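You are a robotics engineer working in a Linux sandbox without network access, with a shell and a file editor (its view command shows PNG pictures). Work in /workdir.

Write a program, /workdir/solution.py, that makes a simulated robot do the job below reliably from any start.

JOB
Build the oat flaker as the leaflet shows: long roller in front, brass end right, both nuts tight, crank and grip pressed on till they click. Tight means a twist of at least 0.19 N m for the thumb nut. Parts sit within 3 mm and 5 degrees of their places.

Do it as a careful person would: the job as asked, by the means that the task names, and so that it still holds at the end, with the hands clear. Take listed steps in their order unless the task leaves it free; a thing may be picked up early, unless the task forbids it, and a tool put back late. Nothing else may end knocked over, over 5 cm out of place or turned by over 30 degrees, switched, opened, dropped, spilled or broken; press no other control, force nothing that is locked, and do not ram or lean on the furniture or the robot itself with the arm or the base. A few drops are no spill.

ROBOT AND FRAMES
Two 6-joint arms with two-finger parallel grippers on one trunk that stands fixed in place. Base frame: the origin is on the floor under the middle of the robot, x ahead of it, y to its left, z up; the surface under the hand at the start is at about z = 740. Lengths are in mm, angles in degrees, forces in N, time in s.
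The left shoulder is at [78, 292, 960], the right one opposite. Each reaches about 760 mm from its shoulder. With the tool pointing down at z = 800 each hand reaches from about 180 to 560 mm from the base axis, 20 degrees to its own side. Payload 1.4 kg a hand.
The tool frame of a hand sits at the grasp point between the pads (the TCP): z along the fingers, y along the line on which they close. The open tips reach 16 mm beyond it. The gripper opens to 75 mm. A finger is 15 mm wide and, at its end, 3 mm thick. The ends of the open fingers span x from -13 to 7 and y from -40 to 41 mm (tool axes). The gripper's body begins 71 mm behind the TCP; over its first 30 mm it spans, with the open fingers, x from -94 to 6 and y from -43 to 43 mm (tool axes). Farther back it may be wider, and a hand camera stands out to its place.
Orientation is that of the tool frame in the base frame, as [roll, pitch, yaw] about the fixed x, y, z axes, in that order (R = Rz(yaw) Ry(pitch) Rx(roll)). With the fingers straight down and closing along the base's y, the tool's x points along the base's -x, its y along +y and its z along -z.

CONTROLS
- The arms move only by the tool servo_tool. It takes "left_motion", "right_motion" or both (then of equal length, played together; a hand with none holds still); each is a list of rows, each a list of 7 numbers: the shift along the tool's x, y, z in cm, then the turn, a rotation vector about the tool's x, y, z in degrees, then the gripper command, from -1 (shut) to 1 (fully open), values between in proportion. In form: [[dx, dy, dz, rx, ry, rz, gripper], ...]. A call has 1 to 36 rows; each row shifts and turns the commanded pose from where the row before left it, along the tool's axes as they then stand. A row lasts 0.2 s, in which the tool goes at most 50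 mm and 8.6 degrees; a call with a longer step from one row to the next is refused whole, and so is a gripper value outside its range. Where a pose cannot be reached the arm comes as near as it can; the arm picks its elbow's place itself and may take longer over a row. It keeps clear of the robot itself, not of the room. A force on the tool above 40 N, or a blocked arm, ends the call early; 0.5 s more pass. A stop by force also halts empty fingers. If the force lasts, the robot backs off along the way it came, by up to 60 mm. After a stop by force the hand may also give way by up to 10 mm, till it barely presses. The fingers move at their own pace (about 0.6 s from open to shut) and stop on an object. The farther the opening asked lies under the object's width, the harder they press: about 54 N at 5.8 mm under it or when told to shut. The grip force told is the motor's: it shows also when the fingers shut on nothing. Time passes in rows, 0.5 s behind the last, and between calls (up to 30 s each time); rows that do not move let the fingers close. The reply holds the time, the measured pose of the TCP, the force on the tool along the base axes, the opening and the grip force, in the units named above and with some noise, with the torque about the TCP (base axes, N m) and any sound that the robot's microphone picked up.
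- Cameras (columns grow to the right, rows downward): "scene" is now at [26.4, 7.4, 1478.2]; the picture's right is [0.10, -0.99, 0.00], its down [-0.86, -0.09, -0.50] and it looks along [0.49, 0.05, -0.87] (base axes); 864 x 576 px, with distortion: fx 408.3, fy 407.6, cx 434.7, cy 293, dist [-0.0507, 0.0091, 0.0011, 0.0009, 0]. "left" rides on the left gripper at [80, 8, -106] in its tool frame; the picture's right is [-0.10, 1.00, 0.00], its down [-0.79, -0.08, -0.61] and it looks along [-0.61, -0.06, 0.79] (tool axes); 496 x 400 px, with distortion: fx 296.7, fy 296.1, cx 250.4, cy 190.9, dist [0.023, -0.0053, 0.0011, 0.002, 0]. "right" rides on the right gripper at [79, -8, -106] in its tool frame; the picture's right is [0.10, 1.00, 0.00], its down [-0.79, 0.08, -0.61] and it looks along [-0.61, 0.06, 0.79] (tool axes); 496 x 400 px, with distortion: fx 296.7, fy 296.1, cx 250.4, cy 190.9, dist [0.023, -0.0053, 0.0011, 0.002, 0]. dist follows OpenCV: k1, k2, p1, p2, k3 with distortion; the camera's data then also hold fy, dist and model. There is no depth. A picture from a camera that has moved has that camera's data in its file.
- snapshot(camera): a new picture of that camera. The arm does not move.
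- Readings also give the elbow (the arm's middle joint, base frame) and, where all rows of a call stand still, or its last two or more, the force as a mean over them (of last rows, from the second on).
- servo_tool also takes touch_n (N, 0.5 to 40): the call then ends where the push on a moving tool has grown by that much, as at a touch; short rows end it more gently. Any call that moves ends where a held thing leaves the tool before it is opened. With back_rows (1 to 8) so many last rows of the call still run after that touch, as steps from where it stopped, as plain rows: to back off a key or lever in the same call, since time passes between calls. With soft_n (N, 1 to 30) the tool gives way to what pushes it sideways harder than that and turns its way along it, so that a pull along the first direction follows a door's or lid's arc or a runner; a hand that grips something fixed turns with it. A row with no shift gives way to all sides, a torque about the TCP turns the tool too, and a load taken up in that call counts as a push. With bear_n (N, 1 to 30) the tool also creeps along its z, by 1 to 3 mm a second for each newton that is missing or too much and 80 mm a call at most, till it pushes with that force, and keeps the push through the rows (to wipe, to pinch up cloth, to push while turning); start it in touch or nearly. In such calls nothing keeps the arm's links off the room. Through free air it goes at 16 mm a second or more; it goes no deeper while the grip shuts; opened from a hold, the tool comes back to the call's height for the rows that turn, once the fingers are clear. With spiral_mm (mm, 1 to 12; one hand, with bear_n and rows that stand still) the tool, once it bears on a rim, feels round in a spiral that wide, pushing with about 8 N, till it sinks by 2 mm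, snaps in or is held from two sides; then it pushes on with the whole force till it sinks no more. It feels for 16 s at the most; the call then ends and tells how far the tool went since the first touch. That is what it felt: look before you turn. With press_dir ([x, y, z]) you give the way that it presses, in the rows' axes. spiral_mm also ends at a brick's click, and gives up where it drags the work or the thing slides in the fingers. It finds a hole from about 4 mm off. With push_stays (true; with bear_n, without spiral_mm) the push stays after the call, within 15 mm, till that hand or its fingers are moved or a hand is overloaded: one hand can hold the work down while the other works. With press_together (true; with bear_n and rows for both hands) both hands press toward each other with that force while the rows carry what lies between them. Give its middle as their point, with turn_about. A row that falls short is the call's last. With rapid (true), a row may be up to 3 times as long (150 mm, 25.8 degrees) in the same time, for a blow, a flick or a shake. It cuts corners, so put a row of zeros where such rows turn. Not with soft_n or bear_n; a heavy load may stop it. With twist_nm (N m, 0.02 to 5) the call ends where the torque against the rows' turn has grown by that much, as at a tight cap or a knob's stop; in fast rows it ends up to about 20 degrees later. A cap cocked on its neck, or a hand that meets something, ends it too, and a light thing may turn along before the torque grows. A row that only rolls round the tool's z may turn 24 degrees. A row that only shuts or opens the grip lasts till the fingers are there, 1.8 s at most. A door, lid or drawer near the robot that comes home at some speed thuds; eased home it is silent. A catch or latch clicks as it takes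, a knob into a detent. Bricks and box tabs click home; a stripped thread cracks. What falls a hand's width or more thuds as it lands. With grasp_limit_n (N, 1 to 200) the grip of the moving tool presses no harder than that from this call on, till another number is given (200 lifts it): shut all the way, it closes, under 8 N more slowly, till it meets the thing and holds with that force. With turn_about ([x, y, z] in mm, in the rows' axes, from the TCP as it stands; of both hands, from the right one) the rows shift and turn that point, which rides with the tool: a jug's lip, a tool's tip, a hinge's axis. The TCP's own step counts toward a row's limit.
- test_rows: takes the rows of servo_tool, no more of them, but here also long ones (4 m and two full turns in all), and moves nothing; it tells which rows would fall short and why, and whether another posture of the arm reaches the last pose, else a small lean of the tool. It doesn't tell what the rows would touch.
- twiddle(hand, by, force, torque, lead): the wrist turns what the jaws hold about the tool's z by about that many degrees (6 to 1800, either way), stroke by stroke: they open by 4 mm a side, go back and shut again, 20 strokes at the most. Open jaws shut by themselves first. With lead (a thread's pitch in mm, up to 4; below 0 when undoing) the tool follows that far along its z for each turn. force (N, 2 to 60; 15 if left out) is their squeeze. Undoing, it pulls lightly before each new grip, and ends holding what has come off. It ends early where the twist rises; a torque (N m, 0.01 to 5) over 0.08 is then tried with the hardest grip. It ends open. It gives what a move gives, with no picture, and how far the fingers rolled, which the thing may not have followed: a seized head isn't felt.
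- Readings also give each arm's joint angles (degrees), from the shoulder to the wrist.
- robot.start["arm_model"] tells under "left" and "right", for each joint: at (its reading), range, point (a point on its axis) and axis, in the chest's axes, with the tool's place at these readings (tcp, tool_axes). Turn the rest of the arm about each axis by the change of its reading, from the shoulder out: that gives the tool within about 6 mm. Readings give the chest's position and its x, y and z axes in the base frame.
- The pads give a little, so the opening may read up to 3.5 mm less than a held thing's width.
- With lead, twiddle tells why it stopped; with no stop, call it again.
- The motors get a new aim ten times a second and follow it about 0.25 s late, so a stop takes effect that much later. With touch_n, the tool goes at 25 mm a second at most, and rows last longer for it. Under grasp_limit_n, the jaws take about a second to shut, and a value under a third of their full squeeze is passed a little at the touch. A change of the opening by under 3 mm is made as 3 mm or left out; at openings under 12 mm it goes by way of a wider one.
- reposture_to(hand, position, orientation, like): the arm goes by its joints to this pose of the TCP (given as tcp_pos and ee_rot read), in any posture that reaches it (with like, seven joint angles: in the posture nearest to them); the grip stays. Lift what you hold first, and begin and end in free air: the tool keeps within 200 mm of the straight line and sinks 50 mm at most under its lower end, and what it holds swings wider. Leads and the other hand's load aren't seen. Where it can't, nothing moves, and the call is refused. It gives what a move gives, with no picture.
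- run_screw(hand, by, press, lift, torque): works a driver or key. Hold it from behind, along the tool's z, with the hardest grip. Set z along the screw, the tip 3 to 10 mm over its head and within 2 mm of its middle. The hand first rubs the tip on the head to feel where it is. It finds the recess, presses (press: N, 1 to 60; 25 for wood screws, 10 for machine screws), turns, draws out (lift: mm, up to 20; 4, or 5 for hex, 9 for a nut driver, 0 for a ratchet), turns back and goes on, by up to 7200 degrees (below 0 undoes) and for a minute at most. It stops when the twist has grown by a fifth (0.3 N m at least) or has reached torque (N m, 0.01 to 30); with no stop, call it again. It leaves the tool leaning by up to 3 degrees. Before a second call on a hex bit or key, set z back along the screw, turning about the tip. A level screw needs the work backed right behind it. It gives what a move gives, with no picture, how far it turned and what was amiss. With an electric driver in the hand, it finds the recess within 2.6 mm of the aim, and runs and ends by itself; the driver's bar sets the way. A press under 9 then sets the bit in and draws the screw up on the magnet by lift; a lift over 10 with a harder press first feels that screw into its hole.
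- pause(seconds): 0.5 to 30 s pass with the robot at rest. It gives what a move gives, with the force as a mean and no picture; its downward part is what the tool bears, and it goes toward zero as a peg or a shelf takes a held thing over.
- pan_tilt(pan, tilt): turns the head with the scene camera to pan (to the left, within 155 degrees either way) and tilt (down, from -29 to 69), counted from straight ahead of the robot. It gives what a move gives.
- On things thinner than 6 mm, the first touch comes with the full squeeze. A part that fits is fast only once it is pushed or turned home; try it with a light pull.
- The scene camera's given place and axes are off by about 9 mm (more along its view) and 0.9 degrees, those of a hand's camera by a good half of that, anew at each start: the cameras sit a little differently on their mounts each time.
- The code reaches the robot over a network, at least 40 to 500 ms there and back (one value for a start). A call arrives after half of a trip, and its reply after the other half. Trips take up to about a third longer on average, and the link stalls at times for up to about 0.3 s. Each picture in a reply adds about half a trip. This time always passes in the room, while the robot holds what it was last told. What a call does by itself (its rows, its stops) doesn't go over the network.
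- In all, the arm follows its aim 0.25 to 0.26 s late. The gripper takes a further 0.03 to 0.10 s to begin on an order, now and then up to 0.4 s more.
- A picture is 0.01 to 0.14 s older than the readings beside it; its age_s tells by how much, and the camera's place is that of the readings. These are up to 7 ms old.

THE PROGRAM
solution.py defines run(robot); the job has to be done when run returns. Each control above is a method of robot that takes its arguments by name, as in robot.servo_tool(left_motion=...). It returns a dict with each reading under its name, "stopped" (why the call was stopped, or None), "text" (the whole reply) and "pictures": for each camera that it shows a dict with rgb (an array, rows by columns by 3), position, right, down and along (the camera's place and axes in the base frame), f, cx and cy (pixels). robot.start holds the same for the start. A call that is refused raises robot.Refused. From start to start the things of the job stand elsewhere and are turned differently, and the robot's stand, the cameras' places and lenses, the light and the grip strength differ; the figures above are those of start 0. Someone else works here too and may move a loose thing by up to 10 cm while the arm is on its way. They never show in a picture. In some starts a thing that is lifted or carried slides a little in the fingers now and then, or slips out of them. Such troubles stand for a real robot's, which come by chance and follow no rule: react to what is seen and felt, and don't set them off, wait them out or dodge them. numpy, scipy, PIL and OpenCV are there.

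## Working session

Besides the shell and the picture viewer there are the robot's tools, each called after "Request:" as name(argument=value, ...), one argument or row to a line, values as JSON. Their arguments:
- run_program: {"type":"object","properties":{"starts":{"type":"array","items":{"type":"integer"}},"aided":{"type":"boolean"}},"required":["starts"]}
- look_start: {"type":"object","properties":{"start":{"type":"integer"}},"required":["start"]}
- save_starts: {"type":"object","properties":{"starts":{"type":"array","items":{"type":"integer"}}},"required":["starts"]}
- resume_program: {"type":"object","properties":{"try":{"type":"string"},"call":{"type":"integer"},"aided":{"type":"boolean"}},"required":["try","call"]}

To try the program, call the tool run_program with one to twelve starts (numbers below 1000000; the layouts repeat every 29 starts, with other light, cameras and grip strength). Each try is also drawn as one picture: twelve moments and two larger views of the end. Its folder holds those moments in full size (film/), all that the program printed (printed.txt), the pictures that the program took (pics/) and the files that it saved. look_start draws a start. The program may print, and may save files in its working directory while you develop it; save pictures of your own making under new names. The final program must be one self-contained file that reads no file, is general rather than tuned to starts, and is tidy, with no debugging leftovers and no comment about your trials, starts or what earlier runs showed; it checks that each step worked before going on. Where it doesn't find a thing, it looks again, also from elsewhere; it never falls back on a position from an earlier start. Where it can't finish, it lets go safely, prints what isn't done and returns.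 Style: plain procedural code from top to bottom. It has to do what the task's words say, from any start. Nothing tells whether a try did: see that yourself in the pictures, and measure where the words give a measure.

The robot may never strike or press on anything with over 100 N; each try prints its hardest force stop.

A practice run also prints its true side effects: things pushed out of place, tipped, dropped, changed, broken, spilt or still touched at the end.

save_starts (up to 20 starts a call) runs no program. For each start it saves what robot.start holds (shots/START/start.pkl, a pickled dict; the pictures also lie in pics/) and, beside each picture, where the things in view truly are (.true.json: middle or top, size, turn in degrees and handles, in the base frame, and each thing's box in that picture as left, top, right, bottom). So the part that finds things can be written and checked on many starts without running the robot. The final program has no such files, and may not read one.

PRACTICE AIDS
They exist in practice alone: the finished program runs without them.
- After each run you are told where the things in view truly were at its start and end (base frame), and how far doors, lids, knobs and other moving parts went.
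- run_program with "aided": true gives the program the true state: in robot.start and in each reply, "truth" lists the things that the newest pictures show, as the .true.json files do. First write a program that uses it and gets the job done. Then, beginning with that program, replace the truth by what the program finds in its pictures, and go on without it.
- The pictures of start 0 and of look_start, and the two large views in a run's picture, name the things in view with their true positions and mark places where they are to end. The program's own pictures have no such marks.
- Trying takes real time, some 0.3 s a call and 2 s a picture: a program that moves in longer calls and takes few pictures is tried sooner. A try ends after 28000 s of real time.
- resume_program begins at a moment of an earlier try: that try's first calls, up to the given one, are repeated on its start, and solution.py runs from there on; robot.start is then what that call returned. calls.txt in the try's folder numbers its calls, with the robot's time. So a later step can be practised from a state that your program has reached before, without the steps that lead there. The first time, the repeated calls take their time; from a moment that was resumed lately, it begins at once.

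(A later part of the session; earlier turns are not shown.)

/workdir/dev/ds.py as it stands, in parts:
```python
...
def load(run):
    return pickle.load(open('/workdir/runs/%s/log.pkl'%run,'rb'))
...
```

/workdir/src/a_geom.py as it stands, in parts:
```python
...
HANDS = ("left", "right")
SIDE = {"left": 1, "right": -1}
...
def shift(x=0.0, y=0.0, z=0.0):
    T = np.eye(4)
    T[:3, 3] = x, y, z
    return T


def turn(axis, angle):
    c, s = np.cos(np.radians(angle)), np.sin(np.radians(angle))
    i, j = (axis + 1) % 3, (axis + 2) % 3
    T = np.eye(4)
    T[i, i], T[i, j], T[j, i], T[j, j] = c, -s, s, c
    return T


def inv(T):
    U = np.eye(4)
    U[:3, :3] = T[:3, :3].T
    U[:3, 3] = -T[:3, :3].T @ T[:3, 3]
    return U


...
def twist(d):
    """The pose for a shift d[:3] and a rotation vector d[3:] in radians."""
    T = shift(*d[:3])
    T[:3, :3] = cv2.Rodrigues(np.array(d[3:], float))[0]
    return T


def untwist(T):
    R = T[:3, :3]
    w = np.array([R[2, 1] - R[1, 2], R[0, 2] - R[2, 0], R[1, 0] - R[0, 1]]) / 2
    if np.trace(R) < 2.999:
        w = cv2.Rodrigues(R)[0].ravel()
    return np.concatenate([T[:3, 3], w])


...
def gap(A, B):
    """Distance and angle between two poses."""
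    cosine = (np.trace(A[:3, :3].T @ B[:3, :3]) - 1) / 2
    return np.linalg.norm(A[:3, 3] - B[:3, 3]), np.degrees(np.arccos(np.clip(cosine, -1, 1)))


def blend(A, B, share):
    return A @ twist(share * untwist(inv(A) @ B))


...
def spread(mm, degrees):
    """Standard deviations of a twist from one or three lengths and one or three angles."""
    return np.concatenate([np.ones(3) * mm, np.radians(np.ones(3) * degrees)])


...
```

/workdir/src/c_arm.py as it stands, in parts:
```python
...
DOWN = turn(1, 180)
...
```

```bash
cd /workdir && cat dev/pm2.py dev/dims.py dev/off.py && python -c "
import pickle;print(pickle.load(open('dev/par.pkl','rb')))"
```

```text
# parametric part models (dev only)
def span(s,a,b): return sorted((s*a,s*b))
BOTH=(-1,1)
def base_fn(p):
    zg,zt,gx,gw,gl=p['zg'],p['zt'],p['gx'],p['gw'],p['gl']; X,Y=p['X'],p['Y']
    return [box(p['GX'],p['GY'],(0,zg),'green'),box(gx-gw,Y,(zg,zt),'wood'),
        *[box(span(s,gx+gw,X),Y,(zg,zt),'wood') for s in BOTH],
        *[box((s*gx-gw,s*gx+gw),span(t,gl,Y),(zg,zt),'wood') for s in BOTH for t in BOTH],
        box(p['bx'],(p['b0'],p['b1']),(zt,p['bz']),'wood'),*[rod(2,(s*p['rx'],0),p['rr'],(zg,p['rz']),'steel') for s in BOTH]],[]
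def cheek_fn(p):
    X,Y,H,f=p['X'],p['Y'],p['H'],p['f']
    return [box(X,Y,(0,f),'wood'),box(X,p['c']-p['w'],(f,H),'wood'),*[box(X,span(s,p['c']+p['w'],Y),(f,H),'wood') for s in BOTH]],[(2,(0,0),p['r'],H)]
def bearing_fn(p):
    X,Y,H=p['X'],p['Y'],p['H']
    return [box(X,p['i'],(0,p['f']),'bronze'),*[box(X,span(s,p['i'],p['o']),(0,H),'bronze') for s in BOTH],
        *[box(span(s,p['k'],X),span(t,p['o'],Y),(0,H),'bronze') for s in BOTH for t in BOTH]],[]
def keeper_fn(p):
    return [box(p['X'],p['Y'],(p['z'],p['H']),'brown'),*[box(p['px'],span(s,p['c']-p['w'],p['c']+p['w']),(0,p['z']),'brown') for s in BOTH]],[(2,(0,0),p['r'],p['H'])]
def short_fn(p):
    return [rod(0,(0,0),p['R'],(-p['L'],p['L']),'steel'),*[rod(0,(0,0),p['r'],span(s,p['L'],p['e']),'steel') for s in BOTH]],[]
def long_fn(p):
    return [rod(0,(0,0),p['R'],(-p['L'],p['L']),'steel'),rod(0,(0,0),p['r'],(-p['e'],-p['L']),'steel'),rod(0,(0,0),p['r'],(p['L'],p['b']),'steel'),rod(0,(0,0),p['rb'],(p['b'],p['t']),'brass')],[]
def rack_fn(p):
    S=[box(p['X'],p['Y'],(0,p['z']),'wood')]
    for s in BOTH:
        x=span(s,p['a'],p['b'])
        S+=[box(x,p['Y'],(p['z'],p['f']),'wood'),box(x,p['c']-p['w'],(p['f'],p['H']),'wood'),*[box(x,span(t,p['c']+p['w'],p['Y']),(p['f'],p['H']),'wood') for t in BOTH]]
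    return S,[]
def deck_fn(p):
    X,Y,H,a,b=p['X'],p['Y'],p['H'],p['a'],p['b']
    return [*[box(span(s,a,X),Y,(0,H),'green') for s in BOTH],*[box(a,span(s,b,Y),(0,H),'green') for s in BOTH]],[(2,(s*p['c'],0),p['r'],H) for s in BOTH]
def nut_fn(p): return [rod(2,(0,0),p['r'],(0,p['H']),'brass')],[]
def grip_fn(p): return [rod(0,(0,0),p['r'],(0,p['L']),'brown')],[]
def crank_fn(p):
    return [rod(0,(0,0),p['R'],(0,p['h']),'red'),box((p['a'],p['b']),p['w'],(-p['L'],-7),'red'),rod(0,(0,-p['c']),p['r'],(p['b'],p['t']),'steel')],[(0,(0,0),p['hr'],0)]
def walls(levels,t,colour):
    S=[]
    for (z0,x0,y0),(z1,x1,y1) in zip(levels,levels[1:]):
        if z1<=z0: continue
        for s in BOTH:
            S.append(solid([(s*(x-d),u*(y-d),z) for z,x,y in ((z0,x0,y0),(z1,x1,y1)) for d in (0,t) for u in BOTH],colour))
            S.append(solid([(u*(x-d),s*(y-d),z) for z,x,y in ((z0,x0,y0),(z1,x1,y1)) for d in (0,t) for u in BOTH],colour))
    return S
def hopper_fn(p):
    return walls([(0,p['sx'],p['sy']),(p['z0'],p['sx'],p['sy']),(p['z0'],p['cx'],p['cy']),(p['z1'],p['cx'],p['cy']),(p['z2'],p['X'],p['Y']),(p['H'],p['X'],p['Y'])],p['t'],'cream'),[]
def lid_fn(p):
    return [box(p['px'],p['py'],(0,p['z0']),'wood'),box(p['X'],p['Y'],(p['z0'],p['z1']),'wood'),rod(2,(0,0),p['n'],(p['z1'],p['z2']),'brown'),rod(2,(0,0),p['r'],(p['z2'],p['H']),'brown')],[]
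def box_fn(p):
    X,Y,t=p['X'],p['Y'],p['t']
    return [box(X,Y,(0,p['f']),'wood'),*walls([(p['f'],X,Y),(p['H'],X,Y)],t,'wood'),rod(1,(0,p['kz']),p['n'],(-p['k0'],-Y),'brown'),rod(1,(0,p['kz']),p['r'],(-p['k1'],-p['k0']),'brown')],[]
FN=dict(base=base_fn,cheek=cheek_fn,bearing=bearing_fn,keeper=keeper_fn,short=short_fn,long=long_fn,rack=rack_fn,deck=deck_fn,nut=nut_fn,grip=grip_fn,crank=crank_fn,hopper=hopper_fn,lid=lid_fn,box=box_fn)
PAR=dict(base=dict(zg=12,zt=19,gx=46,gw=9.6,gl=56,X=90,Y=70,bx=30,b0=52.3,b1=62,bz=30.5,rx=46,rr=3,rz=150),
 cheek=dict(X=9,Y=55,H=105,f=75,c=19,w=8.6,r=4),bearing=dict(X=12.5,Y=11,H=30,i=4.6,o=7.9,f=6,k=9.6),
 keeper=dict(X=9,Y=55,z=13,H=25,px=9,c=19,w=3.8,r=4),short=dict(R=18,L=30,r=4,e=72),long=dict(R=18,L=30,r=4,e=72,b=72,rb=4,t=98),
 rack=dict(X=52,Y=48,z=4,a=42,b=52,f=24,H=30,c=36,w=5),deck=dict(X=60,Y=55,H=8,a=20,b=15,c=46,r=4),nut=dict(r=12.3,H=16),grip=dict(r=10,L=45),
 crank=dict(R=11,h=16,a=0,b=8,w=9,L=71,c=62,r=4,t=24,hr=4.3),hopper=dict(sx=19,sy=14,z0=8,cx=23,cy=18,z1=25,z2=70,X=48,Y=43,H=88,t=3),
 lid=dict(px=44,py=39,z0=6,X=50,Y=45,z1=12,n=7,z2=22,r=10,H=34),box=dict(X=35,Y=50,H=45,f=3,t=4,kz=28,n=5,k0=60,k1=68,r=8))
import os,pickle
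if os.path.exists('/workdir/dev/par.pkl'): PAR=pickle.load(open('/workdir/dev/par.pkl','rb'))
exec(open('/workdir/dev/off.py').read().split("if __name__")[0])
LOGS={}
def getview(o):
    if o['run'] not in LOGS: LOGS[o['run']]=pickle.load(open('/workdir/runs/%s/log.pkl'%o['run'],'rb'))[0]
    l=LOGS[o['run']][o['i']]
    if 'v' not in l: l['v']=new_view(l['pic'])
    return l['v']
def covers(o): return [(s,inv(o['mount'])@U) for s,U in own_shades(o['h'],o['w'])]+[(MODELS[k],T) for k,T in o['cov']]
def moves(k,p,free,part):
    S0,H0=FN[k](p); e=part['edge']; A=[];B=[];ids=[]
    for si,s in enumerate(S0):
        for a,b,*_ in s['edges']: A.append(s['points'][a]);B.append(s['points'][b]);ids.append((si,a,b))
    A=np.array(A);B=np.array(B); U=B-A; L2=(U*U).sum(1)
    f=np.clip(((e[:,None,:3]-A)*U).sum(2)/L2,0,1); d=np.linalg.norm(A+f[...,None]*U-e[:,None,:3],axis=2)+(1-np.abs(e[:,3:6]@(U/np.sqrt(L2)[:,None]).T))
    j=d.argmin(1); f=f[np.arange(len(e)),j][:,None]; out=[]
    for name in free:
        S1,H1=FN[k]({**p,name:p[name]+.05}); dP=[(b['points']-a['points'])/.05 for a,b in zip(S0,S1)]
        da=np.array([dP[s][a] for s,a,b in ids]); db=np.array([dP[s][b] for s,a,b in ids]); D=da[j]*(1-f)+db[j]*f
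        if H0: D[-12*len(H0):]=np.vstack([(ring(*b,12)-ring(*a,12))/.05 for a,b in zip(H0,H1)])
        out.append(D)
    return np.stack(out,-1)
def fit_dims(k,free,O,widths=(4,3,2.5,2,1.5,1.2,1,.8),sig=(3,.8),prior=3):
    p=dict(PAR[k]); p0=dict(p); V=[dict(c=getview(o),T=o['T'].copy(),T0=o['T'],oth=covers(o)) for o in O]; W=np.diag(1/spread(*sig)**2)
    st_=1.5 if k in('bearing','nut') else 2.5
    for w in widths:
        part=model(*FN[k](p),step=st_); D=moves(k,p,free,part); ms=[]
        for v in V:
            idx,uv,nrm,L=seen_edges(v['c'],part,v['T'],v['oth'])
            if len(idx)<8: v['q']=0; continue
            pos,st=edge_peaks(v['c'],uv,nrm,int(2.5*w+1)); J=edge_slope(v['c'],v['T'],part['edge'][idx,:3],nrm)
            ms.append([v,pos,st,J,np.einsum('ni,nik->nk',J[:,:3],D[idx]),np.minimum(L/6,1),np.zeros(6)])
        dp=np.zeros(len(free))
        for it in range(3):
            Hs=np.eye(len(free))/prior**2; gs=-(np.array([p[n]-p0[n] for n in free])+dp)/prior**2; back=[]
            for v,pos,st,J,K,b,x in ms:
                r=pos-(J@x+K@dp)[:,None]; sc=st*np.exp(-.5*(r/w)**2); j=sc.argmax(1); i=np.arange(len(j)); r=r[i,j]; wt=sc[i,j]*b/max(w,.7)**2
                v['q']=(sc[i,j]*b).sum()/b.sum()
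                A=np.linalg.inv(J.T@(J*wt[:,None])+W); B=J.T@(K*wt[:,None]); g=J.T@(wt*r)-W@(untwist(inv(v['T0'])@v['T'])+x)
                Hs+=K.T@(K*wt[:,None])-B.T@A@B; gs+=K.T@(wt*r)-B.T@A@g; back.append((A,B,g))
            d=np.linalg.solve(Hs,gs); dp+=d
            for m,(A,B,g) in zip(ms,back): m[6]+=A@(g-B@d)
        for m in ms: m[0]['T']=m[0]['T']@twist(m[6])
        for n,d in zip(free,dp): p[n]+=d
    sd=np.sqrt(np.diag(np.linalg.inv(Hs)))
    print(k,' '.join('%s=%.2f(%.2f)'%(n,p[n],s) for n,s in zip(free,sd)),'| q %.2f n %d'%(np.median([v['q'] for v in V]),len(V)))
    PAR[k]={n:float(x) for n,x in p.items()}; MODELS[k]=model(*FN[k](p),step=st_)
    return V
def show(k,V,n=4,scale=3): 
    return [draw(v['c'],[(MODELS[k],v['T'])],scale,v['oth'],12) for v in V[:n]]
def pick(al,k,n=24,q=.45): return sorted([o for o in al if o['k']==k and o['q']>q],key=lambda o:-o['L']*o['q'])[:n]
def save(): pickle.dump(PAR,open('/workdir/dev/par.pkl','wb'))
# offline EKF over survey logs, truth-initialised
import pickle,sys,time,glob,json
for f in ('a_geom','b_model','c_arm','d_belief','e_vision'): exec(open('/workdir/src/%s.py'%f).read())
exec(open('/workdir/dev/pm2.py').read())
from scipy.spatial.transform import Rotation
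np.set_printoptions(precision=2,suppress=True,linewidth=200)
MODELS={k:model(*FN[k](PAR[k]),step=1.5 if k in('bearing','nut') else 2.5) for k in FN}
def pose(r,h):
    T=shift(*r[h+'_tcp_pos']); T[:3,:3]=Rotation.from_euler('xyz',r[h+'_ee_rot'],degrees=True).as_matrix(); return T
KIND={'flaker base':'base','flaker cheek':'cheek','bearing keeper':'keeper','bronze bearing':'bearing','long roller':'long','short roller':'short','flaker deck':'deck','flaker hopper':'hopper','flaker hopper lid':'lid','flake box':'box','thumb nut':'nut','crank arm':'crank'}
FLIP=False
def truth_pose(x):
    k=KIND.get(x['name'],'grip' if 'grip' in x['name'] else None); T=shift(*x['centre'][:2],740)@turn(2,x['yaw'])
    if k=='box': T=T@shift(y=9)
    if k=='short': T=T@turn(2,90)@shift(z=28)
    if k=='long': T=T@turn(2,90)@shift(-13,0,28)
    if k=='crank': T=T@shift(-30,12,11)@turn(2,-90)@turn(0,88) if not FLIP else T@shift(30,-12,11)@turn(2,90)@turn(0,88)
    if k=='grip': T=T@(turn(1,-90) if x['foot_top_z'][1]>775 else shift(-22,0,10))
    return k,T
def draw(view,items,scale=3,covers=(),pad=25):
    im=cv2.resize(np.clip(255*(view['rgb'][:,:,::-1]/255.)**.75,0,255).astype(np.uint8),None,fx=scale,fy=scale,interpolation=cv2.INTER_CUBIC); al=[np.zeros((0,2))]
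    for k,(part,T) in enumerate(items):
        idx,uv,nrm,L=seen_edges(view,part,T,[x for j,x in enumerate(items) if j!=k]+list(covers)); al.append(uv)
        for p in uv: cv2.circle(im,tuple(np.round(((p+.5)*scale-.5)*8).astype(int)),8 if scale>1.5 else 5,(255,255,0),-1,cv2.LINE_AA,3)
    al=np.vstack(al)
    if pad is not None and len(al):
        c=(al.min(0)+al.max(0))/2; h=(al.max(0)-al.min(0)).max()/2+pad
        B=1000; im=cv2.copyMakeBorder(im,B,B,B,B,cv2.BORDER_CONSTANT)
        a=((c-h)*scale).astype(int)+B; b=((c+h)*scale).astype(int)+B; im=im[a[1]:b[1],a[0]:b[0]]
    return np.ascontiguousarray(im[::-1,::-1]) if view['rgb'].shape[1]==496 else im
def sheet(ims,cols,size=380,f='/tmp/m.png'):
    ims=[cv2.resize(i,(size,size*i.shape[0]//i.shape[1]),interpolation=cv2.INTER_AREA) for i in ims]
    H=max(i.shape[0] for i in ims); M=np.zeros(((len(ims)+cols-1)//cols*H,cols*size,3),np.uint8)
    for k,i in enumerate(ims): M[k//cols*H:k//cols*H+i.shape[0],k%cols*size:(k%cols+1)*size]=i
    cv2.imwrite(f,M)
def setup(run):
    L=pickle.load(open('/workdir/runs/%s/log.pkl'%run,'rb')); log=L[0]
    st=pickle.load(open('/workdir/shots/%s/start.pkl'%run.split('start')[1],'rb'))
    arms.clear(); things.clear(); belief['cov']=np.zeros((0,0))
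    for h in HANDS:
        arms[h]=dict(error=np.zeros(27),block=new_block(ARM_SPREAD),reading=pose(st,h)); arms[h]['error'][11]=-5
        arms[h]['given']=inv(pose(st,h))@camera_place(st['pictures'][h]); note_reading(h,pose(st,h))
        ms=[find_mount(new_view(l['pic']),h,l['r'][h+'_grip_width']) for l in log if l['h']==h and l['r'][h+'_grip_width']>74]
        D=np.array([untwist(inv(MOUNT[h])@m) for m in ms if m is not None]); arms[h]['mount']=MOUNT[h]@twist(np.median(D,0)); arms[h]['msd']=(len(D),len(ms),(np.median(np.abs(D-np.median(D,0)),0)*np.r_[1,1,1,[57.3]*3]))
    known={}
    for x in (L[1] if run[:3]=='008' else []): known.setdefault((x['name'],round(x['centre'][0]/15),round(x['centre'][1]/15)),x)
    for l in log:
        for x in l['truth']: known.setdefault((x['name'],round(x['centre'][0]/15),round(x['centre'][1]/15)),x)
    for i,x in enumerate(known.values()):
        k,T=truth_pose(x)
        if k is None: print('?',x); continue
        n=k+str(i); add_thing(n,k); put(n,None,T,spread((.5,.5,.2),(.1,.1,.5)) if k not in('long','short','crank','grip','box') else spread((2,2,.5),(1,1,1)),upright(T))
    sh=[n for n in things if things[n]['kind'] in('short','long')]
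    T=where(sh[0]).copy(); T[:3,3]=(where(sh[0])[:3,3]+where(sh[1])[:3,3])/2-[0,0,28]; add_thing('rack','rack'); put('rack',None,T,spread((2,2,.2),(.1,.1,1)))
    return log
def seen_from(view,n):
    h=view['hand']; T,sl=relative(n,h); return inv(arms[h]['mount'])@T,sl
def covers_for(view,n):
    h=view['hand']; C=inv(where(h)@arms[h]['mount'])
    return [(s,inv(arms[h]['mount'])@U) for s,U in own_shades(h,view['width'])]+[(MODELS[things[m]['kind']],C@where(m)) for m in things if m!=n]
def process(run,qmin=.5):
    log=setup(run); out=[]
    for i,l in enumerate(log):
        h=l['h']
        if h=='scene': continue
        v=new_view(l['pic']); v.update(hand=h,width=l['r'][h+'_grip_width']); note_reading(h,camera_place(l['pic'])@inv(arms[h]['given']))
        size={}
        for n in things:
            T,sl=seen_from(v,n)
            if np.linalg.norm(T[:3,3])<450: size[n]=seen_edges(v,MODELS[things[n]['kind']],T,covers_for(v,n))[3].sum()
        for n in sorted(size,key=lambda n:-size[n]):
            if size[n]<80: continue
            T,sl=seen_from(v,n); k=things[n]['kind']; cv_=covers_for(v,n)
            f=match_shape(v,MODELS[k],T,sl@belief['cov']@sl.T,cv_)
            if f['quality']>qmin and f['strain']<30: take_fit(f,sl)
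            out.append(dict(run=run,i=i,n=n,k=k,q=f['quality'],L=f['length'],strain=f.get('strain',0),tag=l['tag']))
        for o in out:
            if o['i']==i: o.update(T=seen_from(v,o['n'])[0],C=where(h)@arms[h]['mount'],cov=[(things[m]['kind'],seen_from(v,m)[0]) for m in things if m!=o['n']],h=h,w=v['width'],mount=arms[h]['mount'])
    return out
if __name__=='__main__':
    al=[]
    for run in sys.argv[1:]:
        t=time.time(); out=process(run); al+=out
        print(run,'%.0fs'%(time.time()-t),' '.join('%s %.2f/%d'%(k,np.median([o['q'] for o in out if o['k']==k]),sum(o['k']==k for o in out)) for k in FN if any(o['k']==k for o in out)),'strain',np.percentile([o['strain'] for o in out if o['q']>.5],[50,90]))
        for h in HANDS:
            e=arms[h]['error']; print('  ',h[0],'q',np.degrees(e[:6]),'sag',np.degrees(e[6:9]),'tool',e[9:12],np.degrees(e[12:15]),'foot',e[15:18],np.degrees(e[18:21]),arms[h]['msd'])
    pickle.dump(al,open('/tmp/off_%s.pkl'%sys.argv[1][:3],'wb'))
{'base': {'GX': 88.20650339145614, 'GY': 68.821671140985, 'zg': 12.70501659376113, 'zt': 18.744044711674483, 'gx': 45.0, 'gw': 9.360402149808717, 'gl': 55.2075635753478, 'X': 87.89278445396715, 'Y': 68.23513029618724, 'bx': 29.456318051158103, 'b0': 51.0240040379603, 'b1': 60.37057940130068, 'bz': 30.1122712412321, 'rx': 45.0, 'rr': 2.8384004145716326, 'rz': 147.1889215419595}, 'cheek': {'X': 8.9, 'Y': 55.0, 'H': 105.0, 'f': 75, 'c': 18.6, 'w': 8.4, 'r': 3.4968133688726737}, 'bearing': {'X': 12.6, 'Y': 11.05, 'H': 30.0, 'i': 4.313400847723131, 'o': 7.833207821494423, 'f': 7.7, 'k': 9.5}, 'keeper': {'X': 8.94616632253172, 'Y': 55.0, 'z': 13.25764753917526, 'H': 25.0, 'px': 8.868269184460361, 'c': 18.653077920423286, 'w': 3.811877537768458, 'r': 3.5261999033224103}, 'short': {'R': 18.0, 'L':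 30.8, 'r': 3.85, 'e': 72}, 'long': {'R': 18.0, 'L': 30.8, 'r': 3.85, 'e': 72, 'b': 72, 'rb': 3.9, 't': 98.0}, 'rack': {'X': 52, 'Y': 49.5, 'z': 4, 'a': 42, 'b': 52, 'f': 24, 'H': 30, 'c': 36, 'w': 4.6}, 'deck': {'X': 60.0, 'Y': 55.0, 'H': 7.699228666978352, 'a': 23.5, 'b': 17.6, 'c': 45.04756885846677, 'r': 3.7207941531684448}, 'nut': {'r': 12.237570775906853, 'H': 16.0}, 'grip': {'r': 10, 'L': 45}, 'crank': {'R': 11, 'h': 16, 'a': 0, 'b': 8, 'w': 9, 'L': 71, 'c': 62, 'r': 4, 't': 24, 'hr': 4.3}, 'hopper': {'sx': 21.230464813017015, 'sy': 15.961504680693542, 'z0': 6.502488721825767, 'cx': 24.68042803780559, 'cy': 18.449927005975752, 'z1': 24.104502537060203, 'z2': 70.08818701217317, 'X': 48.0, 'Y': 43.0, 'H': 88.0, 't': 2.9883855427120958}, 'lid': {'px': 44.3, 'py': 39.3, 'z0': 7.5, 'X': 50.0, 'Y': 45.0, 'z1': 13.2, 'n': 7.643933328877125, 'z2': 23.921112896599563, 'r': 10.87424356579999, 'H': 34.0}, 'box': {'X': 35.0, 'Y': 50.182566778676936, 'H': 45.0, 'f': 3.425100869038198, 't': 3.8379397323000886, 'kz': 26.064976755148574, 'n': 5.042638568485933, 'k0': 59.27554287666162, 'k1': 67.76362747671419, 'r': 7.729148451739276}}
```

```bash
cd /workdir && cat dev/e4.py dev/kin2.py dev/mont.py dev/crop.py; ls /tmp/*.py /tmp/*.pkl; cat /tmp/w.py
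```

```text
import pickle
from scipy.spatial.transform import Rotation
def pose(r,h):
    T=shift(*r[h+'_tcp_pos']); T[:3,:3]=Rotation.from_euler('xyz',r[h+'_ee_rot'],degrees=True).as_matrix(); return T
def run(robot):
    r=robot.start; log=[]; known={}
    cmd={h:pose(r,h) for h in HANDS}
    def note(tr):
        for x in tr: known.setdefault((x['name'],round(x['centre'][0]/15),round(x['centre'][1]/15)),x)
    note(r['truth'])
    def obstacles():
        O=[]
        for x in known.values():
            s=x['size']
            if x['tilt']>45: s=[max(s)]*2+[0]
            O.append((hull_of([box(s[0]/2,s[1]/2,(0,x['foot_top_z'][1]-740))],8),shift(*x['centre'][:2],740)@turn(2,x['yaw'])))
            if x['name']=='flaker base': O.append((hull_of([box((0,400),330,(0,300))],15),shift(x['centre'][0]+150,x['centre'][1],740)))
        O.append((hull_of([box((-100,185),500,(700,855))],20),EYE))
        return O
    def clear(h,T,O,m):
        Tt=shift(z=8)@T
        for s,U in hand_shapes(h,Tt,75)+arm_shapes(h,Tt):
            if apply(U,s['points'])[:,2].min()<740+m: return False
            for o,V in O:
                if clearance(o,V,s,U,m)<m: return False
        return True
    def line(a,b):
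        n=int(np.abs(b-a).max()/4)+1
        return [a+(b-a)*k/n for k in range(1,n+1)]
    def plan(h,B,O):
        a,b=joints_for(h,cmd[h]),joints_for(h,B)
        def up(q,d,w): return np.clip(q+[0,-d,0,d*w,0,0],JOINT_LOW,JOINT_HIGH)
        for d1,d2,w in [(0,0,0),(12,12,0),(12,12,1),(25,25,0),(25,25,1),(40,40,1),(40,40,0)]:
            Q=[a,up(a,d1,w),up(b,d2,w),b]
            if all(clear(h,chain(h,q)[-1],O,17) for u,v in zip(Q,Q[1:]) for q in line(u,v)): return Q
    def run_path(h,Q):
        nonlocal r
        rows=[];A=cmd[h]
        for u,v in zip(Q,Q[1:]):
            if np.abs(u-v).max()<.01: continue
            for q in line(u,v):
                B=chain(h,q)[-1]; d,a=gap(A,B); n=int(max(d/48,a/8.4))+1
                for k in range(n):
                    C=blend(A,B,1/(n-k)); t=untwist(inv(A)@C); rows.append([*map(float,t[:3]/10),*map(float,np.degrees(t[3:])),1]); A=C
            rows.append([0]*6+[1])
        for k in range(0,len(rows),36): r=robot.servo_tool(**{h+'_motion':rows[k:k+36]})
        cmd[h]=A
        if gap(pose(r,h),A)[0]>15 or r['stopped']: print('short',r['stopped'],r['text'][-200:]); cmd[h]=pose(r,h)
    def snap(h,tag):
        s=robot.snapshot(camera=h); note(s['truth']); log.append(dict(tag=tag,h=h,pic=s['pictures'][h],truth=s['truth'],r={k:v for k,v in r.items() if k not in('pictures','text')}))
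    park={h:shift(220,520*SIDE[h],1010)@turn(2,40*SIDE[h])@DOWN for h in HANDS}
    for h in HANDS: run_path(h,[joints_for(h,cmd[h]),joints_for(h,park[h])])
    snap('scene','scene')
    for h in HANDS:
        run_path(h,[joints_for(h,cmd[h]),joints_for(h,shift(330,60*SIDE[h],990)@turn(2,-20*SIDE[h])@turn(1,15)@DOWN)]); snap(h,'over')
        run_path(h,[joints_for(h,cmd[h]),joints_for(h,shift(380,250*SIDE[h],990)@turn(1,-10)@DOWN)]); snap(h,'over')
        run_path(h,[joints_for(h,cmd[h]),joints_for(h,park[h])])
    rng=np.random.default_rng(int(r['time_s']*100))
    O=obstacles(); todo={}
    for x in known.values():
        h='left' if x['centre'][1]>50 else 'right'; d=np.hypot(x['centre'][0]-60,x['centre'][1]-300*SIDE[h])
        if x['name'] not in todo or d<todo[x['name']][0]: todo[x['name']]=(d,h,x)
    print(list(todo))
    for h in HANDS:
        for name,(d,hh,x) in todo.items():
            if hh!=h or name=='flaker base': continue
            P=np.array(x['centre']); size=max(x['size']); dirs=[]; cands=[]
            for i in range(1500):
                az,tilt,side=rng.uniform(-180,180),rng.uniform(-35,45),rng.uniform(-30,30)
                R=turn(2,az)@turn(1,-tilt)@turn(0,side)@DOWN
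                dv=(R@turn(1,-22))[:3,2]; D=rng.uniform(1,1.5)*(95+size*.7)
                T=shift(*(P-dv*D-apply(R,MOUNT[h][:3,3])-[0,0,8]))@R
                if slack(h,T)>0 and clear(h,T,O,22): cands.append((dv,T,D))
            chosen=[]
            while cands and len(chosen)<(9 if 'crank' in name else 5):
                k=np.argmax([min([np.linalg.norm(c[0]-u[0]) for u in chosen]+[1])-c[2]/600 for c in cands]); chosen.append(cands.pop(k))
            n=0
            while chosen:
                q=joints_for(h,cmd[h]); c=chosen.pop(np.argmin([np.abs(joints_for(h,c[1])-q).max() for c in chosen]))
                Q=plan(h,c[1],O)
                if Q is not None: run_path(h,Q); snap(h,name); n+=1
            print(name,n,end='; ')
        Q=plan(h,park[h],O)
        if Q is not None: run_path(h,Q)
    pickle.dump((log,list(known.values())),open('log.pkl','wb'))
exec(open('/workdir/dev/dims.py').read())
from scipy.optimize import least_squares
al=pickle.load(open('/tmp/off_008.pkl','rb'))+pickle.load(open('/tmp/off_006.pkl','rb'))
D={}
for o in al: D.setdefault((o['run'],o['h']),{}).setdefault(o['i'],[]).append(o)
def torque(h,q):
    F=chain(h,q); P=[f[:3,3] for f in F]
    cm=[(1,(P[1]+P[2])/2,1.2),(2,(P[2]+P[3])/2,.9),(3,apply(F[3],[-40,0,50]),.4),(4,P[5],.4),(5,apply(F[6],[-35,0,-95.]),.7)]
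    return np.array([sum(np.cross(c-P[j],[0,0,-9.81*m/1000])@F[j][:3,JOINT_AXES[j]] for k,c,m in cm if k>=j) for j in range(6)])
sets=[]
for (run,h),V in D.items():
    log=pickle.load(open('/workdir/runs/%s/log.pkl'%run,'rb'))[0]; st=pickle.load(open('/workdir/shots/%s/start.pkl'%run.split('start')[1],'rb'))
    given=inv(pose(st,h))@camera_place(st['pictures'][h]); rows=[]
    for i,O in V.items():
        good=[o for o in O if o['q']>.6]
        if sum(o['L'] for o in good)<900 or len(good)<2: continue
        R=camera_place(log[i]['pic'])@inv(given); q=joints_for(h,R); T=O[0]['C']@inv(O[0]['mount']); F=chain(h,q)
        J=np.array([adjoint(inv(R)@f)[:,3+a] for f,a in zip(F,JOINT_AXES)]).T
        prev=[l for l in log[:i] if l['h']==h]; dq=q-joints_for(h,camera_place(prev[-1]['pic'])@inv(given)) if prev else q*0
        rows.append(dict(e=untwist(inv(R)@T),J=J,tau=torque(h,q),q=q,foot=adjoint(inv(R)@shoulder(h)),dq=dq,R=R,T=T))
    sets.append((run,h,rows))
pickle.dump(sets,open('/tmp/kin.pkl','wb'))
import sys,cv2,numpy as np
# usage: mont.py cols scale rot files...
cols=int(sys.argv[1]); sc=float(sys.argv[2]); rot=int(sys.argv[3]); ims=[]
for f in sys.argv[4:]:
    im=cv2.imread(f)
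    if rot and im.shape[1]==496: im=im[::-1,::-1].copy()
    im=cv2.resize(im,None,fx=sc,fy=sc,interpolation=cv2.INTER_CUBIC if sc>1 else cv2.INTER_AREA)
    cv2.putText(im,f.split('/')[-1][:-4],(3,14),0,.45,(255,0,255),1); ims.append(im)
H=max(i.shape[0] for i in ims); W=max(i.shape[1] for i in ims)
rows=(len(ims)+cols-1)//cols; M=np.zeros((rows*H,cols*W,3),np.uint8)
for k,i in enumerate(ims): M[k//cols*H:k//cols*H+i.shape[0],k%cols*W:k%cols*W+i.shape[1]]=i
cv2.imwrite('/tmp/m.png',M)
import sys,cv2,numpy as np
# crop.py cols out file:cx:cy:half ... (coords in 180-rotated picture for hand cams)
cols=int(sys.argv[1]); out=int(sys.argv[2]); ims=[]
for a in sys.argv[3:]:
    f,cx,cy,h=a.split(':'); cx,cy,h=int(cx),int(cy),int(h)
    im=cv2.imread(f)
    if im.shape[1]==496: im=im[::-1,::-1]
    im=cv2.copyMakeBorder(np.ascontiguousarray(im),200,200,200,200,cv2.BORDER_CONSTANT)[cy-h+200:cy+h+200,cx-h+200:cx+h+200]
    im=np.clip(255*(im/255.)**.7,0,255).astype(np.uint8)
    ims.append(cv2.resize(im,(out,out),interpolation=cv2.INTER_CUBIC))
while len(ims)%cols: ims.append(ims[0]*0)
cv2.imwrite('/tmp/m.png',np.vstack([np.hstack(ims[i:i+cols]) for i in range(0,len(ims),cols)]))
/tmp/bfit.pkl
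/tmp/bfit2.pkl
/tmp/colours.pkl
/tmp/fobs.pkl
/tmp/fres.pkl
/tmp/g.py
/tmp/kin.pkl
/tmp/off_006.pkl
/tmp/off_008.pkl
/tmp/w.py
import sys
src=open('/workdir/dev/off.py').read().replace("exec(open('/workdir/dev/pm2.py').read())","exec(open('/workdir/dev/pm2.py').read()); WANDER=spread(6,1.5); ARM_SPREAD[-6:]=WANDER")
exec(src)
```

View /workdir/start0/pics/000_scene.png

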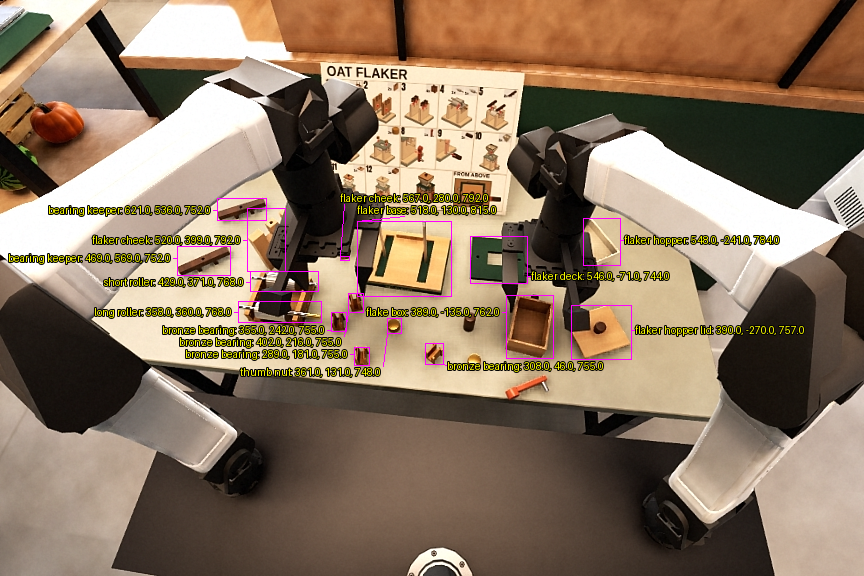

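```bash
cd /workdir && ls runs/004_start10/pics runs/008_start2/ && ls runs/008_start2/pics | head -5 && python - <<'E'
import pickle,cv2,numpy as np
ims=[]
for run in ['008_start0','008_start2','008_start9','006_start1','006_start11','006_start24']:
    log=pickle.load(open('runs/%s/log.pkl'%run,'rb'))[0]
    for l in log:
        if l['h']=='scene':
            ims.append(l['pic']['rgb'][120:440,110:750,::-1]); break
cv2.imwrite('/tmp/m.png',np.vstack([np.hstack(ims[i:i+2]) for i in (0,2,4)]))
E
```

```text
runs/004_start10/pics:
000_left.json
000_left.png
000_right.json
000_right.png
000_scene.json
000_scene.png
003_left.json
003_left.png
006_left.json
006_left.png
008_left.json
008_left.png
010_left.json
010_left.png
013_left.json
013_left.png
015_left.json
015_left.png
021_right.json
021_right.png
024_right.json
024_right.png
026_right.json
026_right.png
028_right.json
028_right.png

runs/008_start2/:
calls.txt
film
film.png
log.pkl
pics
printed.txt
solution.py
000_left.json
000_left.png
000_right.json
000_right.png
000_scene.json
```

View /tmp/m.png

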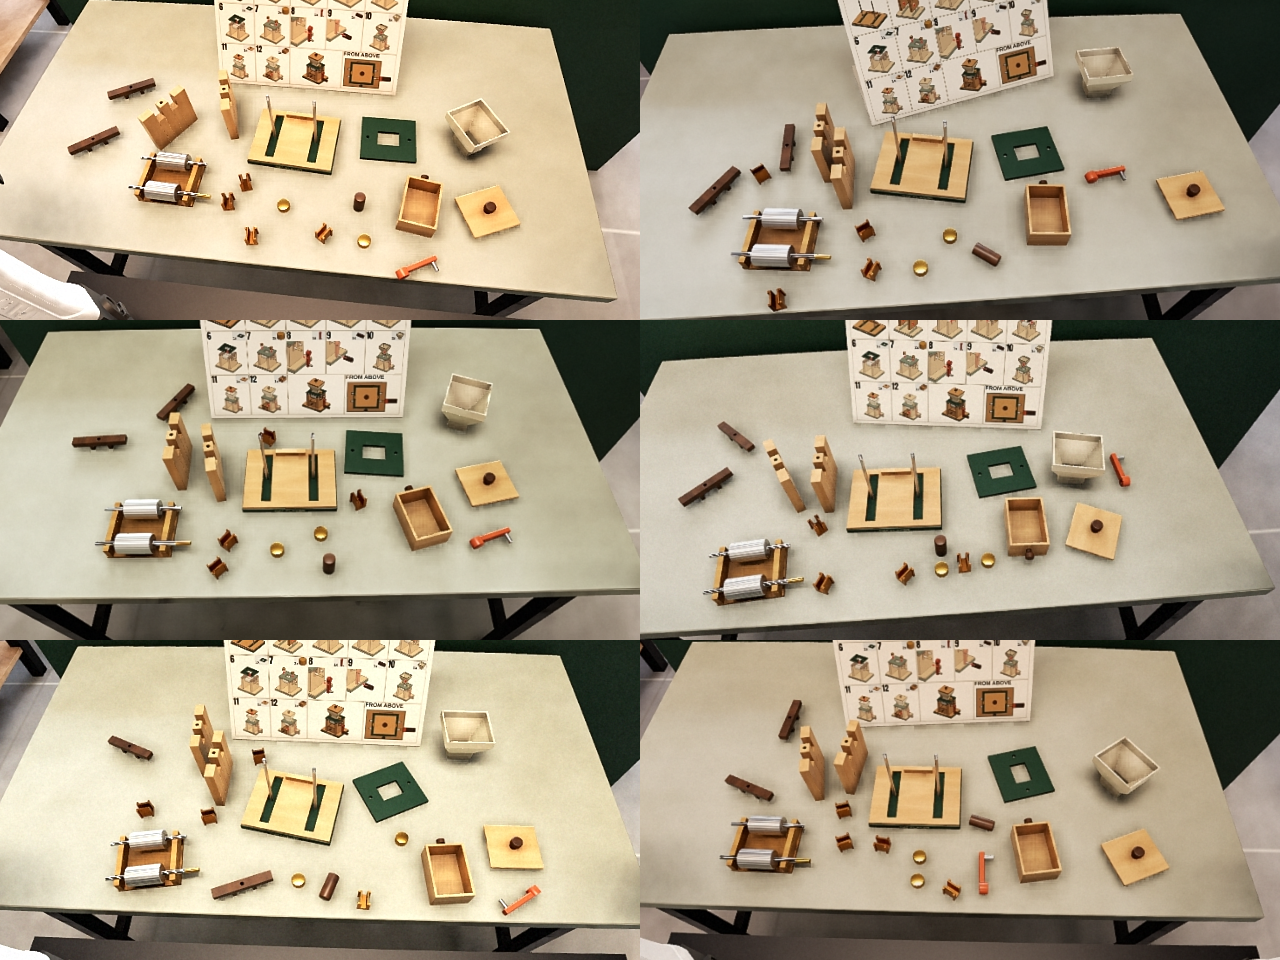

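```bash
cd /workdir && python dev/mont.py 3 1.1 1 runs/004_start10/pics/0{03,06,08,10,13,15}_left.png runs/004_start10/pics/0{21,24,26}_right.png
```

```text
(no output)
```

View /tmp/m.png

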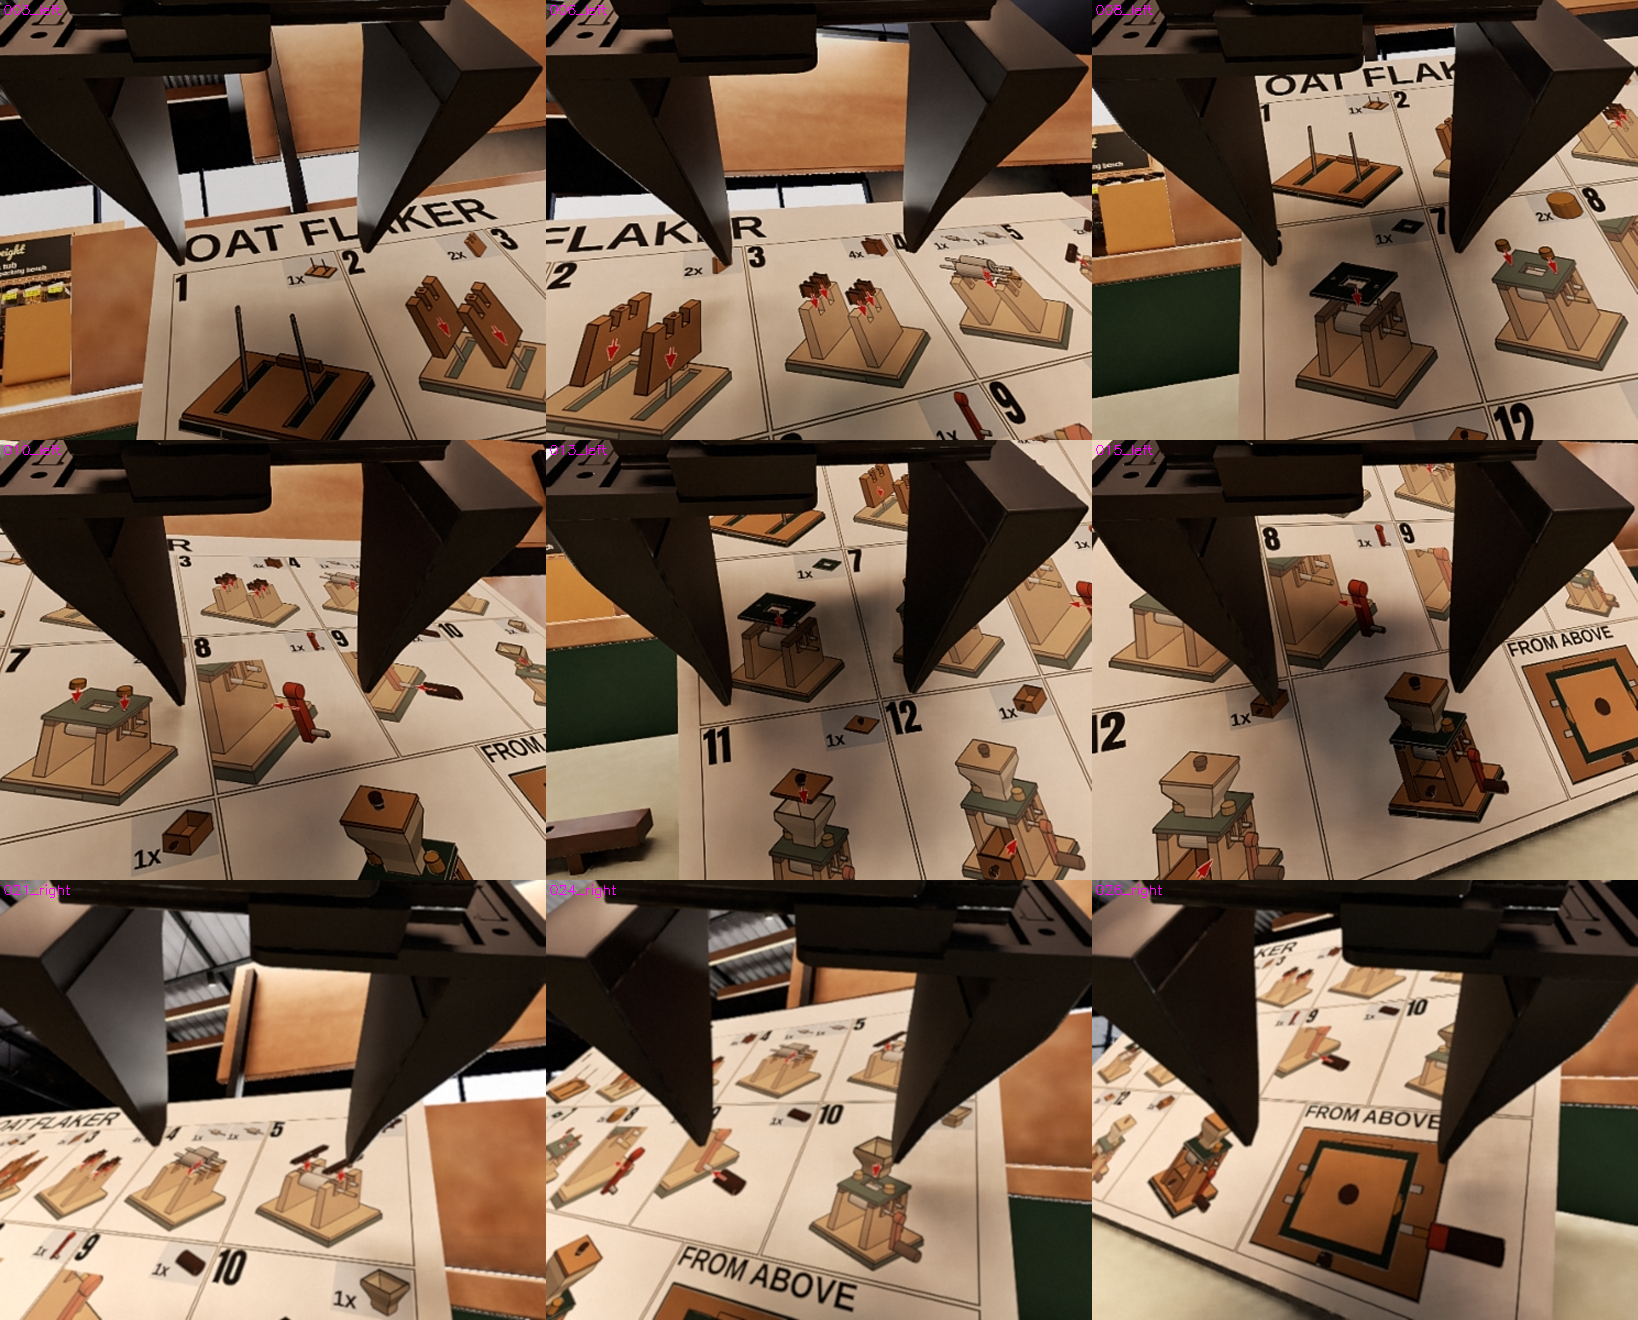

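```bash
cd /workdir && cat > dev/lay.py <<'E'
import json,glob,numpy as np
def layout(s):
    K={}
    for f in glob.glob('/workdir/shots/%d/pics/*.true.json'%s):
        d=json.load(open(f)); d=d if isinstance(d,list) else d.get('things',d)
        for x in d: K.setdefault((x['name'],round(x['centre'][0]/5),round(x['centre'][1]/5)),x)
    return list(K.values())
if __name__=='__main__':
  for s in range(29):
    L=layout(s); out=[]
    for x in L:
        c=x['centre']; sd=1 if c[1]>0 else -1; v=np.array([c[0]-60,c[1]-300*sd]); d=np.hypot(*v)
        rel=(x['yaw']-np.degrees(np.arctan2(v[1],v[0]))+90)%180-90
        if x['name']=='flaker base': b='base(%d,%d,%d)'%(c[0],c[1],x['yaw'])
        elif d>545: out.append('%s %d/%d'%(x['name'].split()[-1][:4],d,rel))
    print(s,len(L),b,' | '.join(sorted(out)))
E
python dev/lay.py; python -c "
import sys; sys.path.insert(0,'dev')
from lay import *
for x in layout(0)[:3]: print(x)"
```

```text
0 16 base(518,130,-93) keep 608/6
1 16 base(527,81,-92) deck 549/80 | keep 663/-53
2 16 base(560,26,-101) keep 557/-87
3 16 base(568,21,1) chee 569/-77 | chee 572/-67 | hopp 581/56 | keep 560/-74
4 16 base(525,0,-90) bear 626/0 | deck 546/74 | hopp 590/87 | keep 620/37 | keep 630/36
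5 16 base(445,99,102) deck 547/60 | keep 615/19
6 16 base(527,138,-89) bear 624/81 | chee 559/87 | deck 626/62 | hopp 648/-57
7 16 base(545,57,119) deck 558/86 | hopp 730/42 | keep 571/-28 | keep 594/0
8 16 base(542,84,94) keep 619/-12
9 16 base(525,50,-90) bear 604/79 | deck 562/66 | hopp 621/-19 | keep 582/-11 | keep 671/59
10 16 base(525,200,-90) bear 568/41 | deck 606/61 | hopp 570/-7 | keep 625/-34 | keep 732/-16
11 16 base(465,74,-101) hopp 557/88 | keep 555/-37
12 16 base(539,134,-85) chee 547/87 | chee 549/-87 | deck 557/69 | keep 640/-1
13 16 base(563,-9,-80) chee 566/-88 | chee 607/-69 | deck 584/3 | hopp 638/36 | keep 712/-81
14 16 base(522,93,-77) hopp 641/-4
15 16 base(559,139,-87) bear 626/88 | chee 608/82 | deck 643/63 | hopp 576/-6 | keep 578/88 | keep 646/71
16 16 base(564,18,-94) deck 551/-7 | keep 606/15
17 16 base(613,113,12) chee 633/-82 | deck 597/69 | keep 701/88 | keep 708/-40
18 16 base(561,149,-84) chee 589/-85 | deck 646/60 | hopp 680/-45 | keep 723/-11
19 16 base(515,113,-92) bear 612/-82 | deck 606/65 | hopp 585/24 | keep 655/-45 | keep 665/-63
20 16 base(528,51,-92) hopp 554/-10 | keep 545/-9 | keep 588/48
21 16 base(514,108,-102) hopp 569/40
22 16 base(569,122,-88) chee 565/73 | deck 576/-10 | hopp 714/-23
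23 16 base(569,48,-93) hopp 721/-75 | keep 600/62
24 16 base(475,100,-90) keep 617/75
25 16 base(565,113,-74) chee 567/-82 | deck 571/78 | hopp 547/52 | keep 591/-61
26 16 base(544,30,-85) bear 546/-76 | hopp 553/-33 | keep 556/-18
27 16 base(459,164,-98) bear 564/-57 | hopp 547/79 | keep 572/68
28 16 base(525,150,-90) bear 586/45 | chee 559/76 | hopp 653/-45 | keep 736/54
{'name': 'flaker base', 'centre': [518.0, 130.0, 815.0], 'size': [180.0, 140.0, 150.0], 'yaw': -93.0, 'tilt': 0, 'foot_top_z': [740.0, 890.0], 'box': [357, 221, 451, 296]}
{'name': 'flaker cheek', 'centre': [567.0, 280.0, 792.0], 'size': [18.0, 110.0, 105.0], 'yaw': -74.0, 'tilt': 0, 'foot_top_z': [740.0, 845.0], 'box': [340, 256, 349, 260]}
{'name': 'bearing keeper', 'centre': [621.0, 536.0, 752.0], 'size': [18.0, 110.0, 25.0], 'yaw': 29.0, 'tilt': 0, 'foot_top_z': [740.0, 765.0], 'box': [217, 198, 266, 220]}
```

```bash
cd /workdir && cat > dev/e5.py <<'E'
import pickle
from scipy.spatial.transform import Rotation
def pose(r,h):
    T=shift(*r[h+'_tcp_pos']); T[:3,:3]=Rotation.from_euler('xyz',r[h+'_ee_rot'],degrees=True).as_matrix(); return T
def run(robot):
    r=robot.start; log=[]; cmd={h:pose(r,h) for h in HANDS}
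    def go(goals,tag,step=40,still=0,g=1,**kw):
        nonlocal r
        n=max(int(max(gap(cmd[h],B)[0]/step,gap(cmd[h],B)[1]/8))+1 for h,B in goals.items()); rows={}
        for h,B in goals.items():
            A=cmd[h]; rows[h+'_motion']=[]
            for k in range(n):
                C=blend(A,B,1/(n-k)); t=untwist(inv(A)@C); rows[h+'_motion'].append([*map(float,t[:3]/10),*map(float,np.degrees(t[3:])),g]); A=C
            rows[h+'_motion']+=[[0]*6+[g]]*still; cmd[h]=A
        r=robot.servo_tool(**rows,**kw); note(tag)
    def note(tag): log.append(dict(tag=tag,cmd=dict(cmd),r={k:v for k,v in r.items() if k not in('pictures','truth')}))
    rng=np.random.default_rng(1)
    for tilt,z in ((0,930),(35,950)):
        home={h:shift(370,150*SIDE[h],z)@turn(1,-tilt)@DOWN for h in HANDS}
        go(home,'home',still=2)
        for i in range(45):
            s=rng.choice([.5,1,2,5,10])
            go({h:blend(cmd[h],home[h],.1)@twist(rng.normal(size=6)*spread(s*.6,s*.1)) for h in HANDS},'rand',still=int(rng.choice([0,0,3])))
            if i%9==8:
                r=robot.pause(seconds=2.0); note('pause')
    T=shift(300,-420,900)@DOWN
    go({'left':shift(220,520,1010)@turn(2,40)@DOWN,'right':T},'away',g=-1)
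    x,y=(275,-400)
    go({'right':shift(x,y,790)@DOWN},'down',g=-1)
    for z in list(range(780,735,-3))+list(range(741,785,4)):
        go({'right':shift(x,y,z)@DOWN},'press',g=-1,still=2)
        if r['stopped']: print(r['text']); break
    go({'right':shift(z=20)@cmd['right']},'up',g=-1,still=2)
    go({'right':shift(z=-60)@cmd['right']},'touch',g=-1,step=5,touch_n=4); print(r['text'])
    for i in range(3): go({'right':shift(z=7)@cmd['right']},'up',g=-1,still=2)
    go({'right':cmd['right']},'bear',g=-1,still=15,bear_n=5); print(r['text'])
    for i in range(3): go({'right':shift(z=7)@cmd['right']},'up',g=-1,still=2)
    pickle.dump(log,open('log.pkl','wb'))
E
cat src/a_geom.py src/c_arm.py dev/e5.py > solution.py
```

```text
(no output)
```

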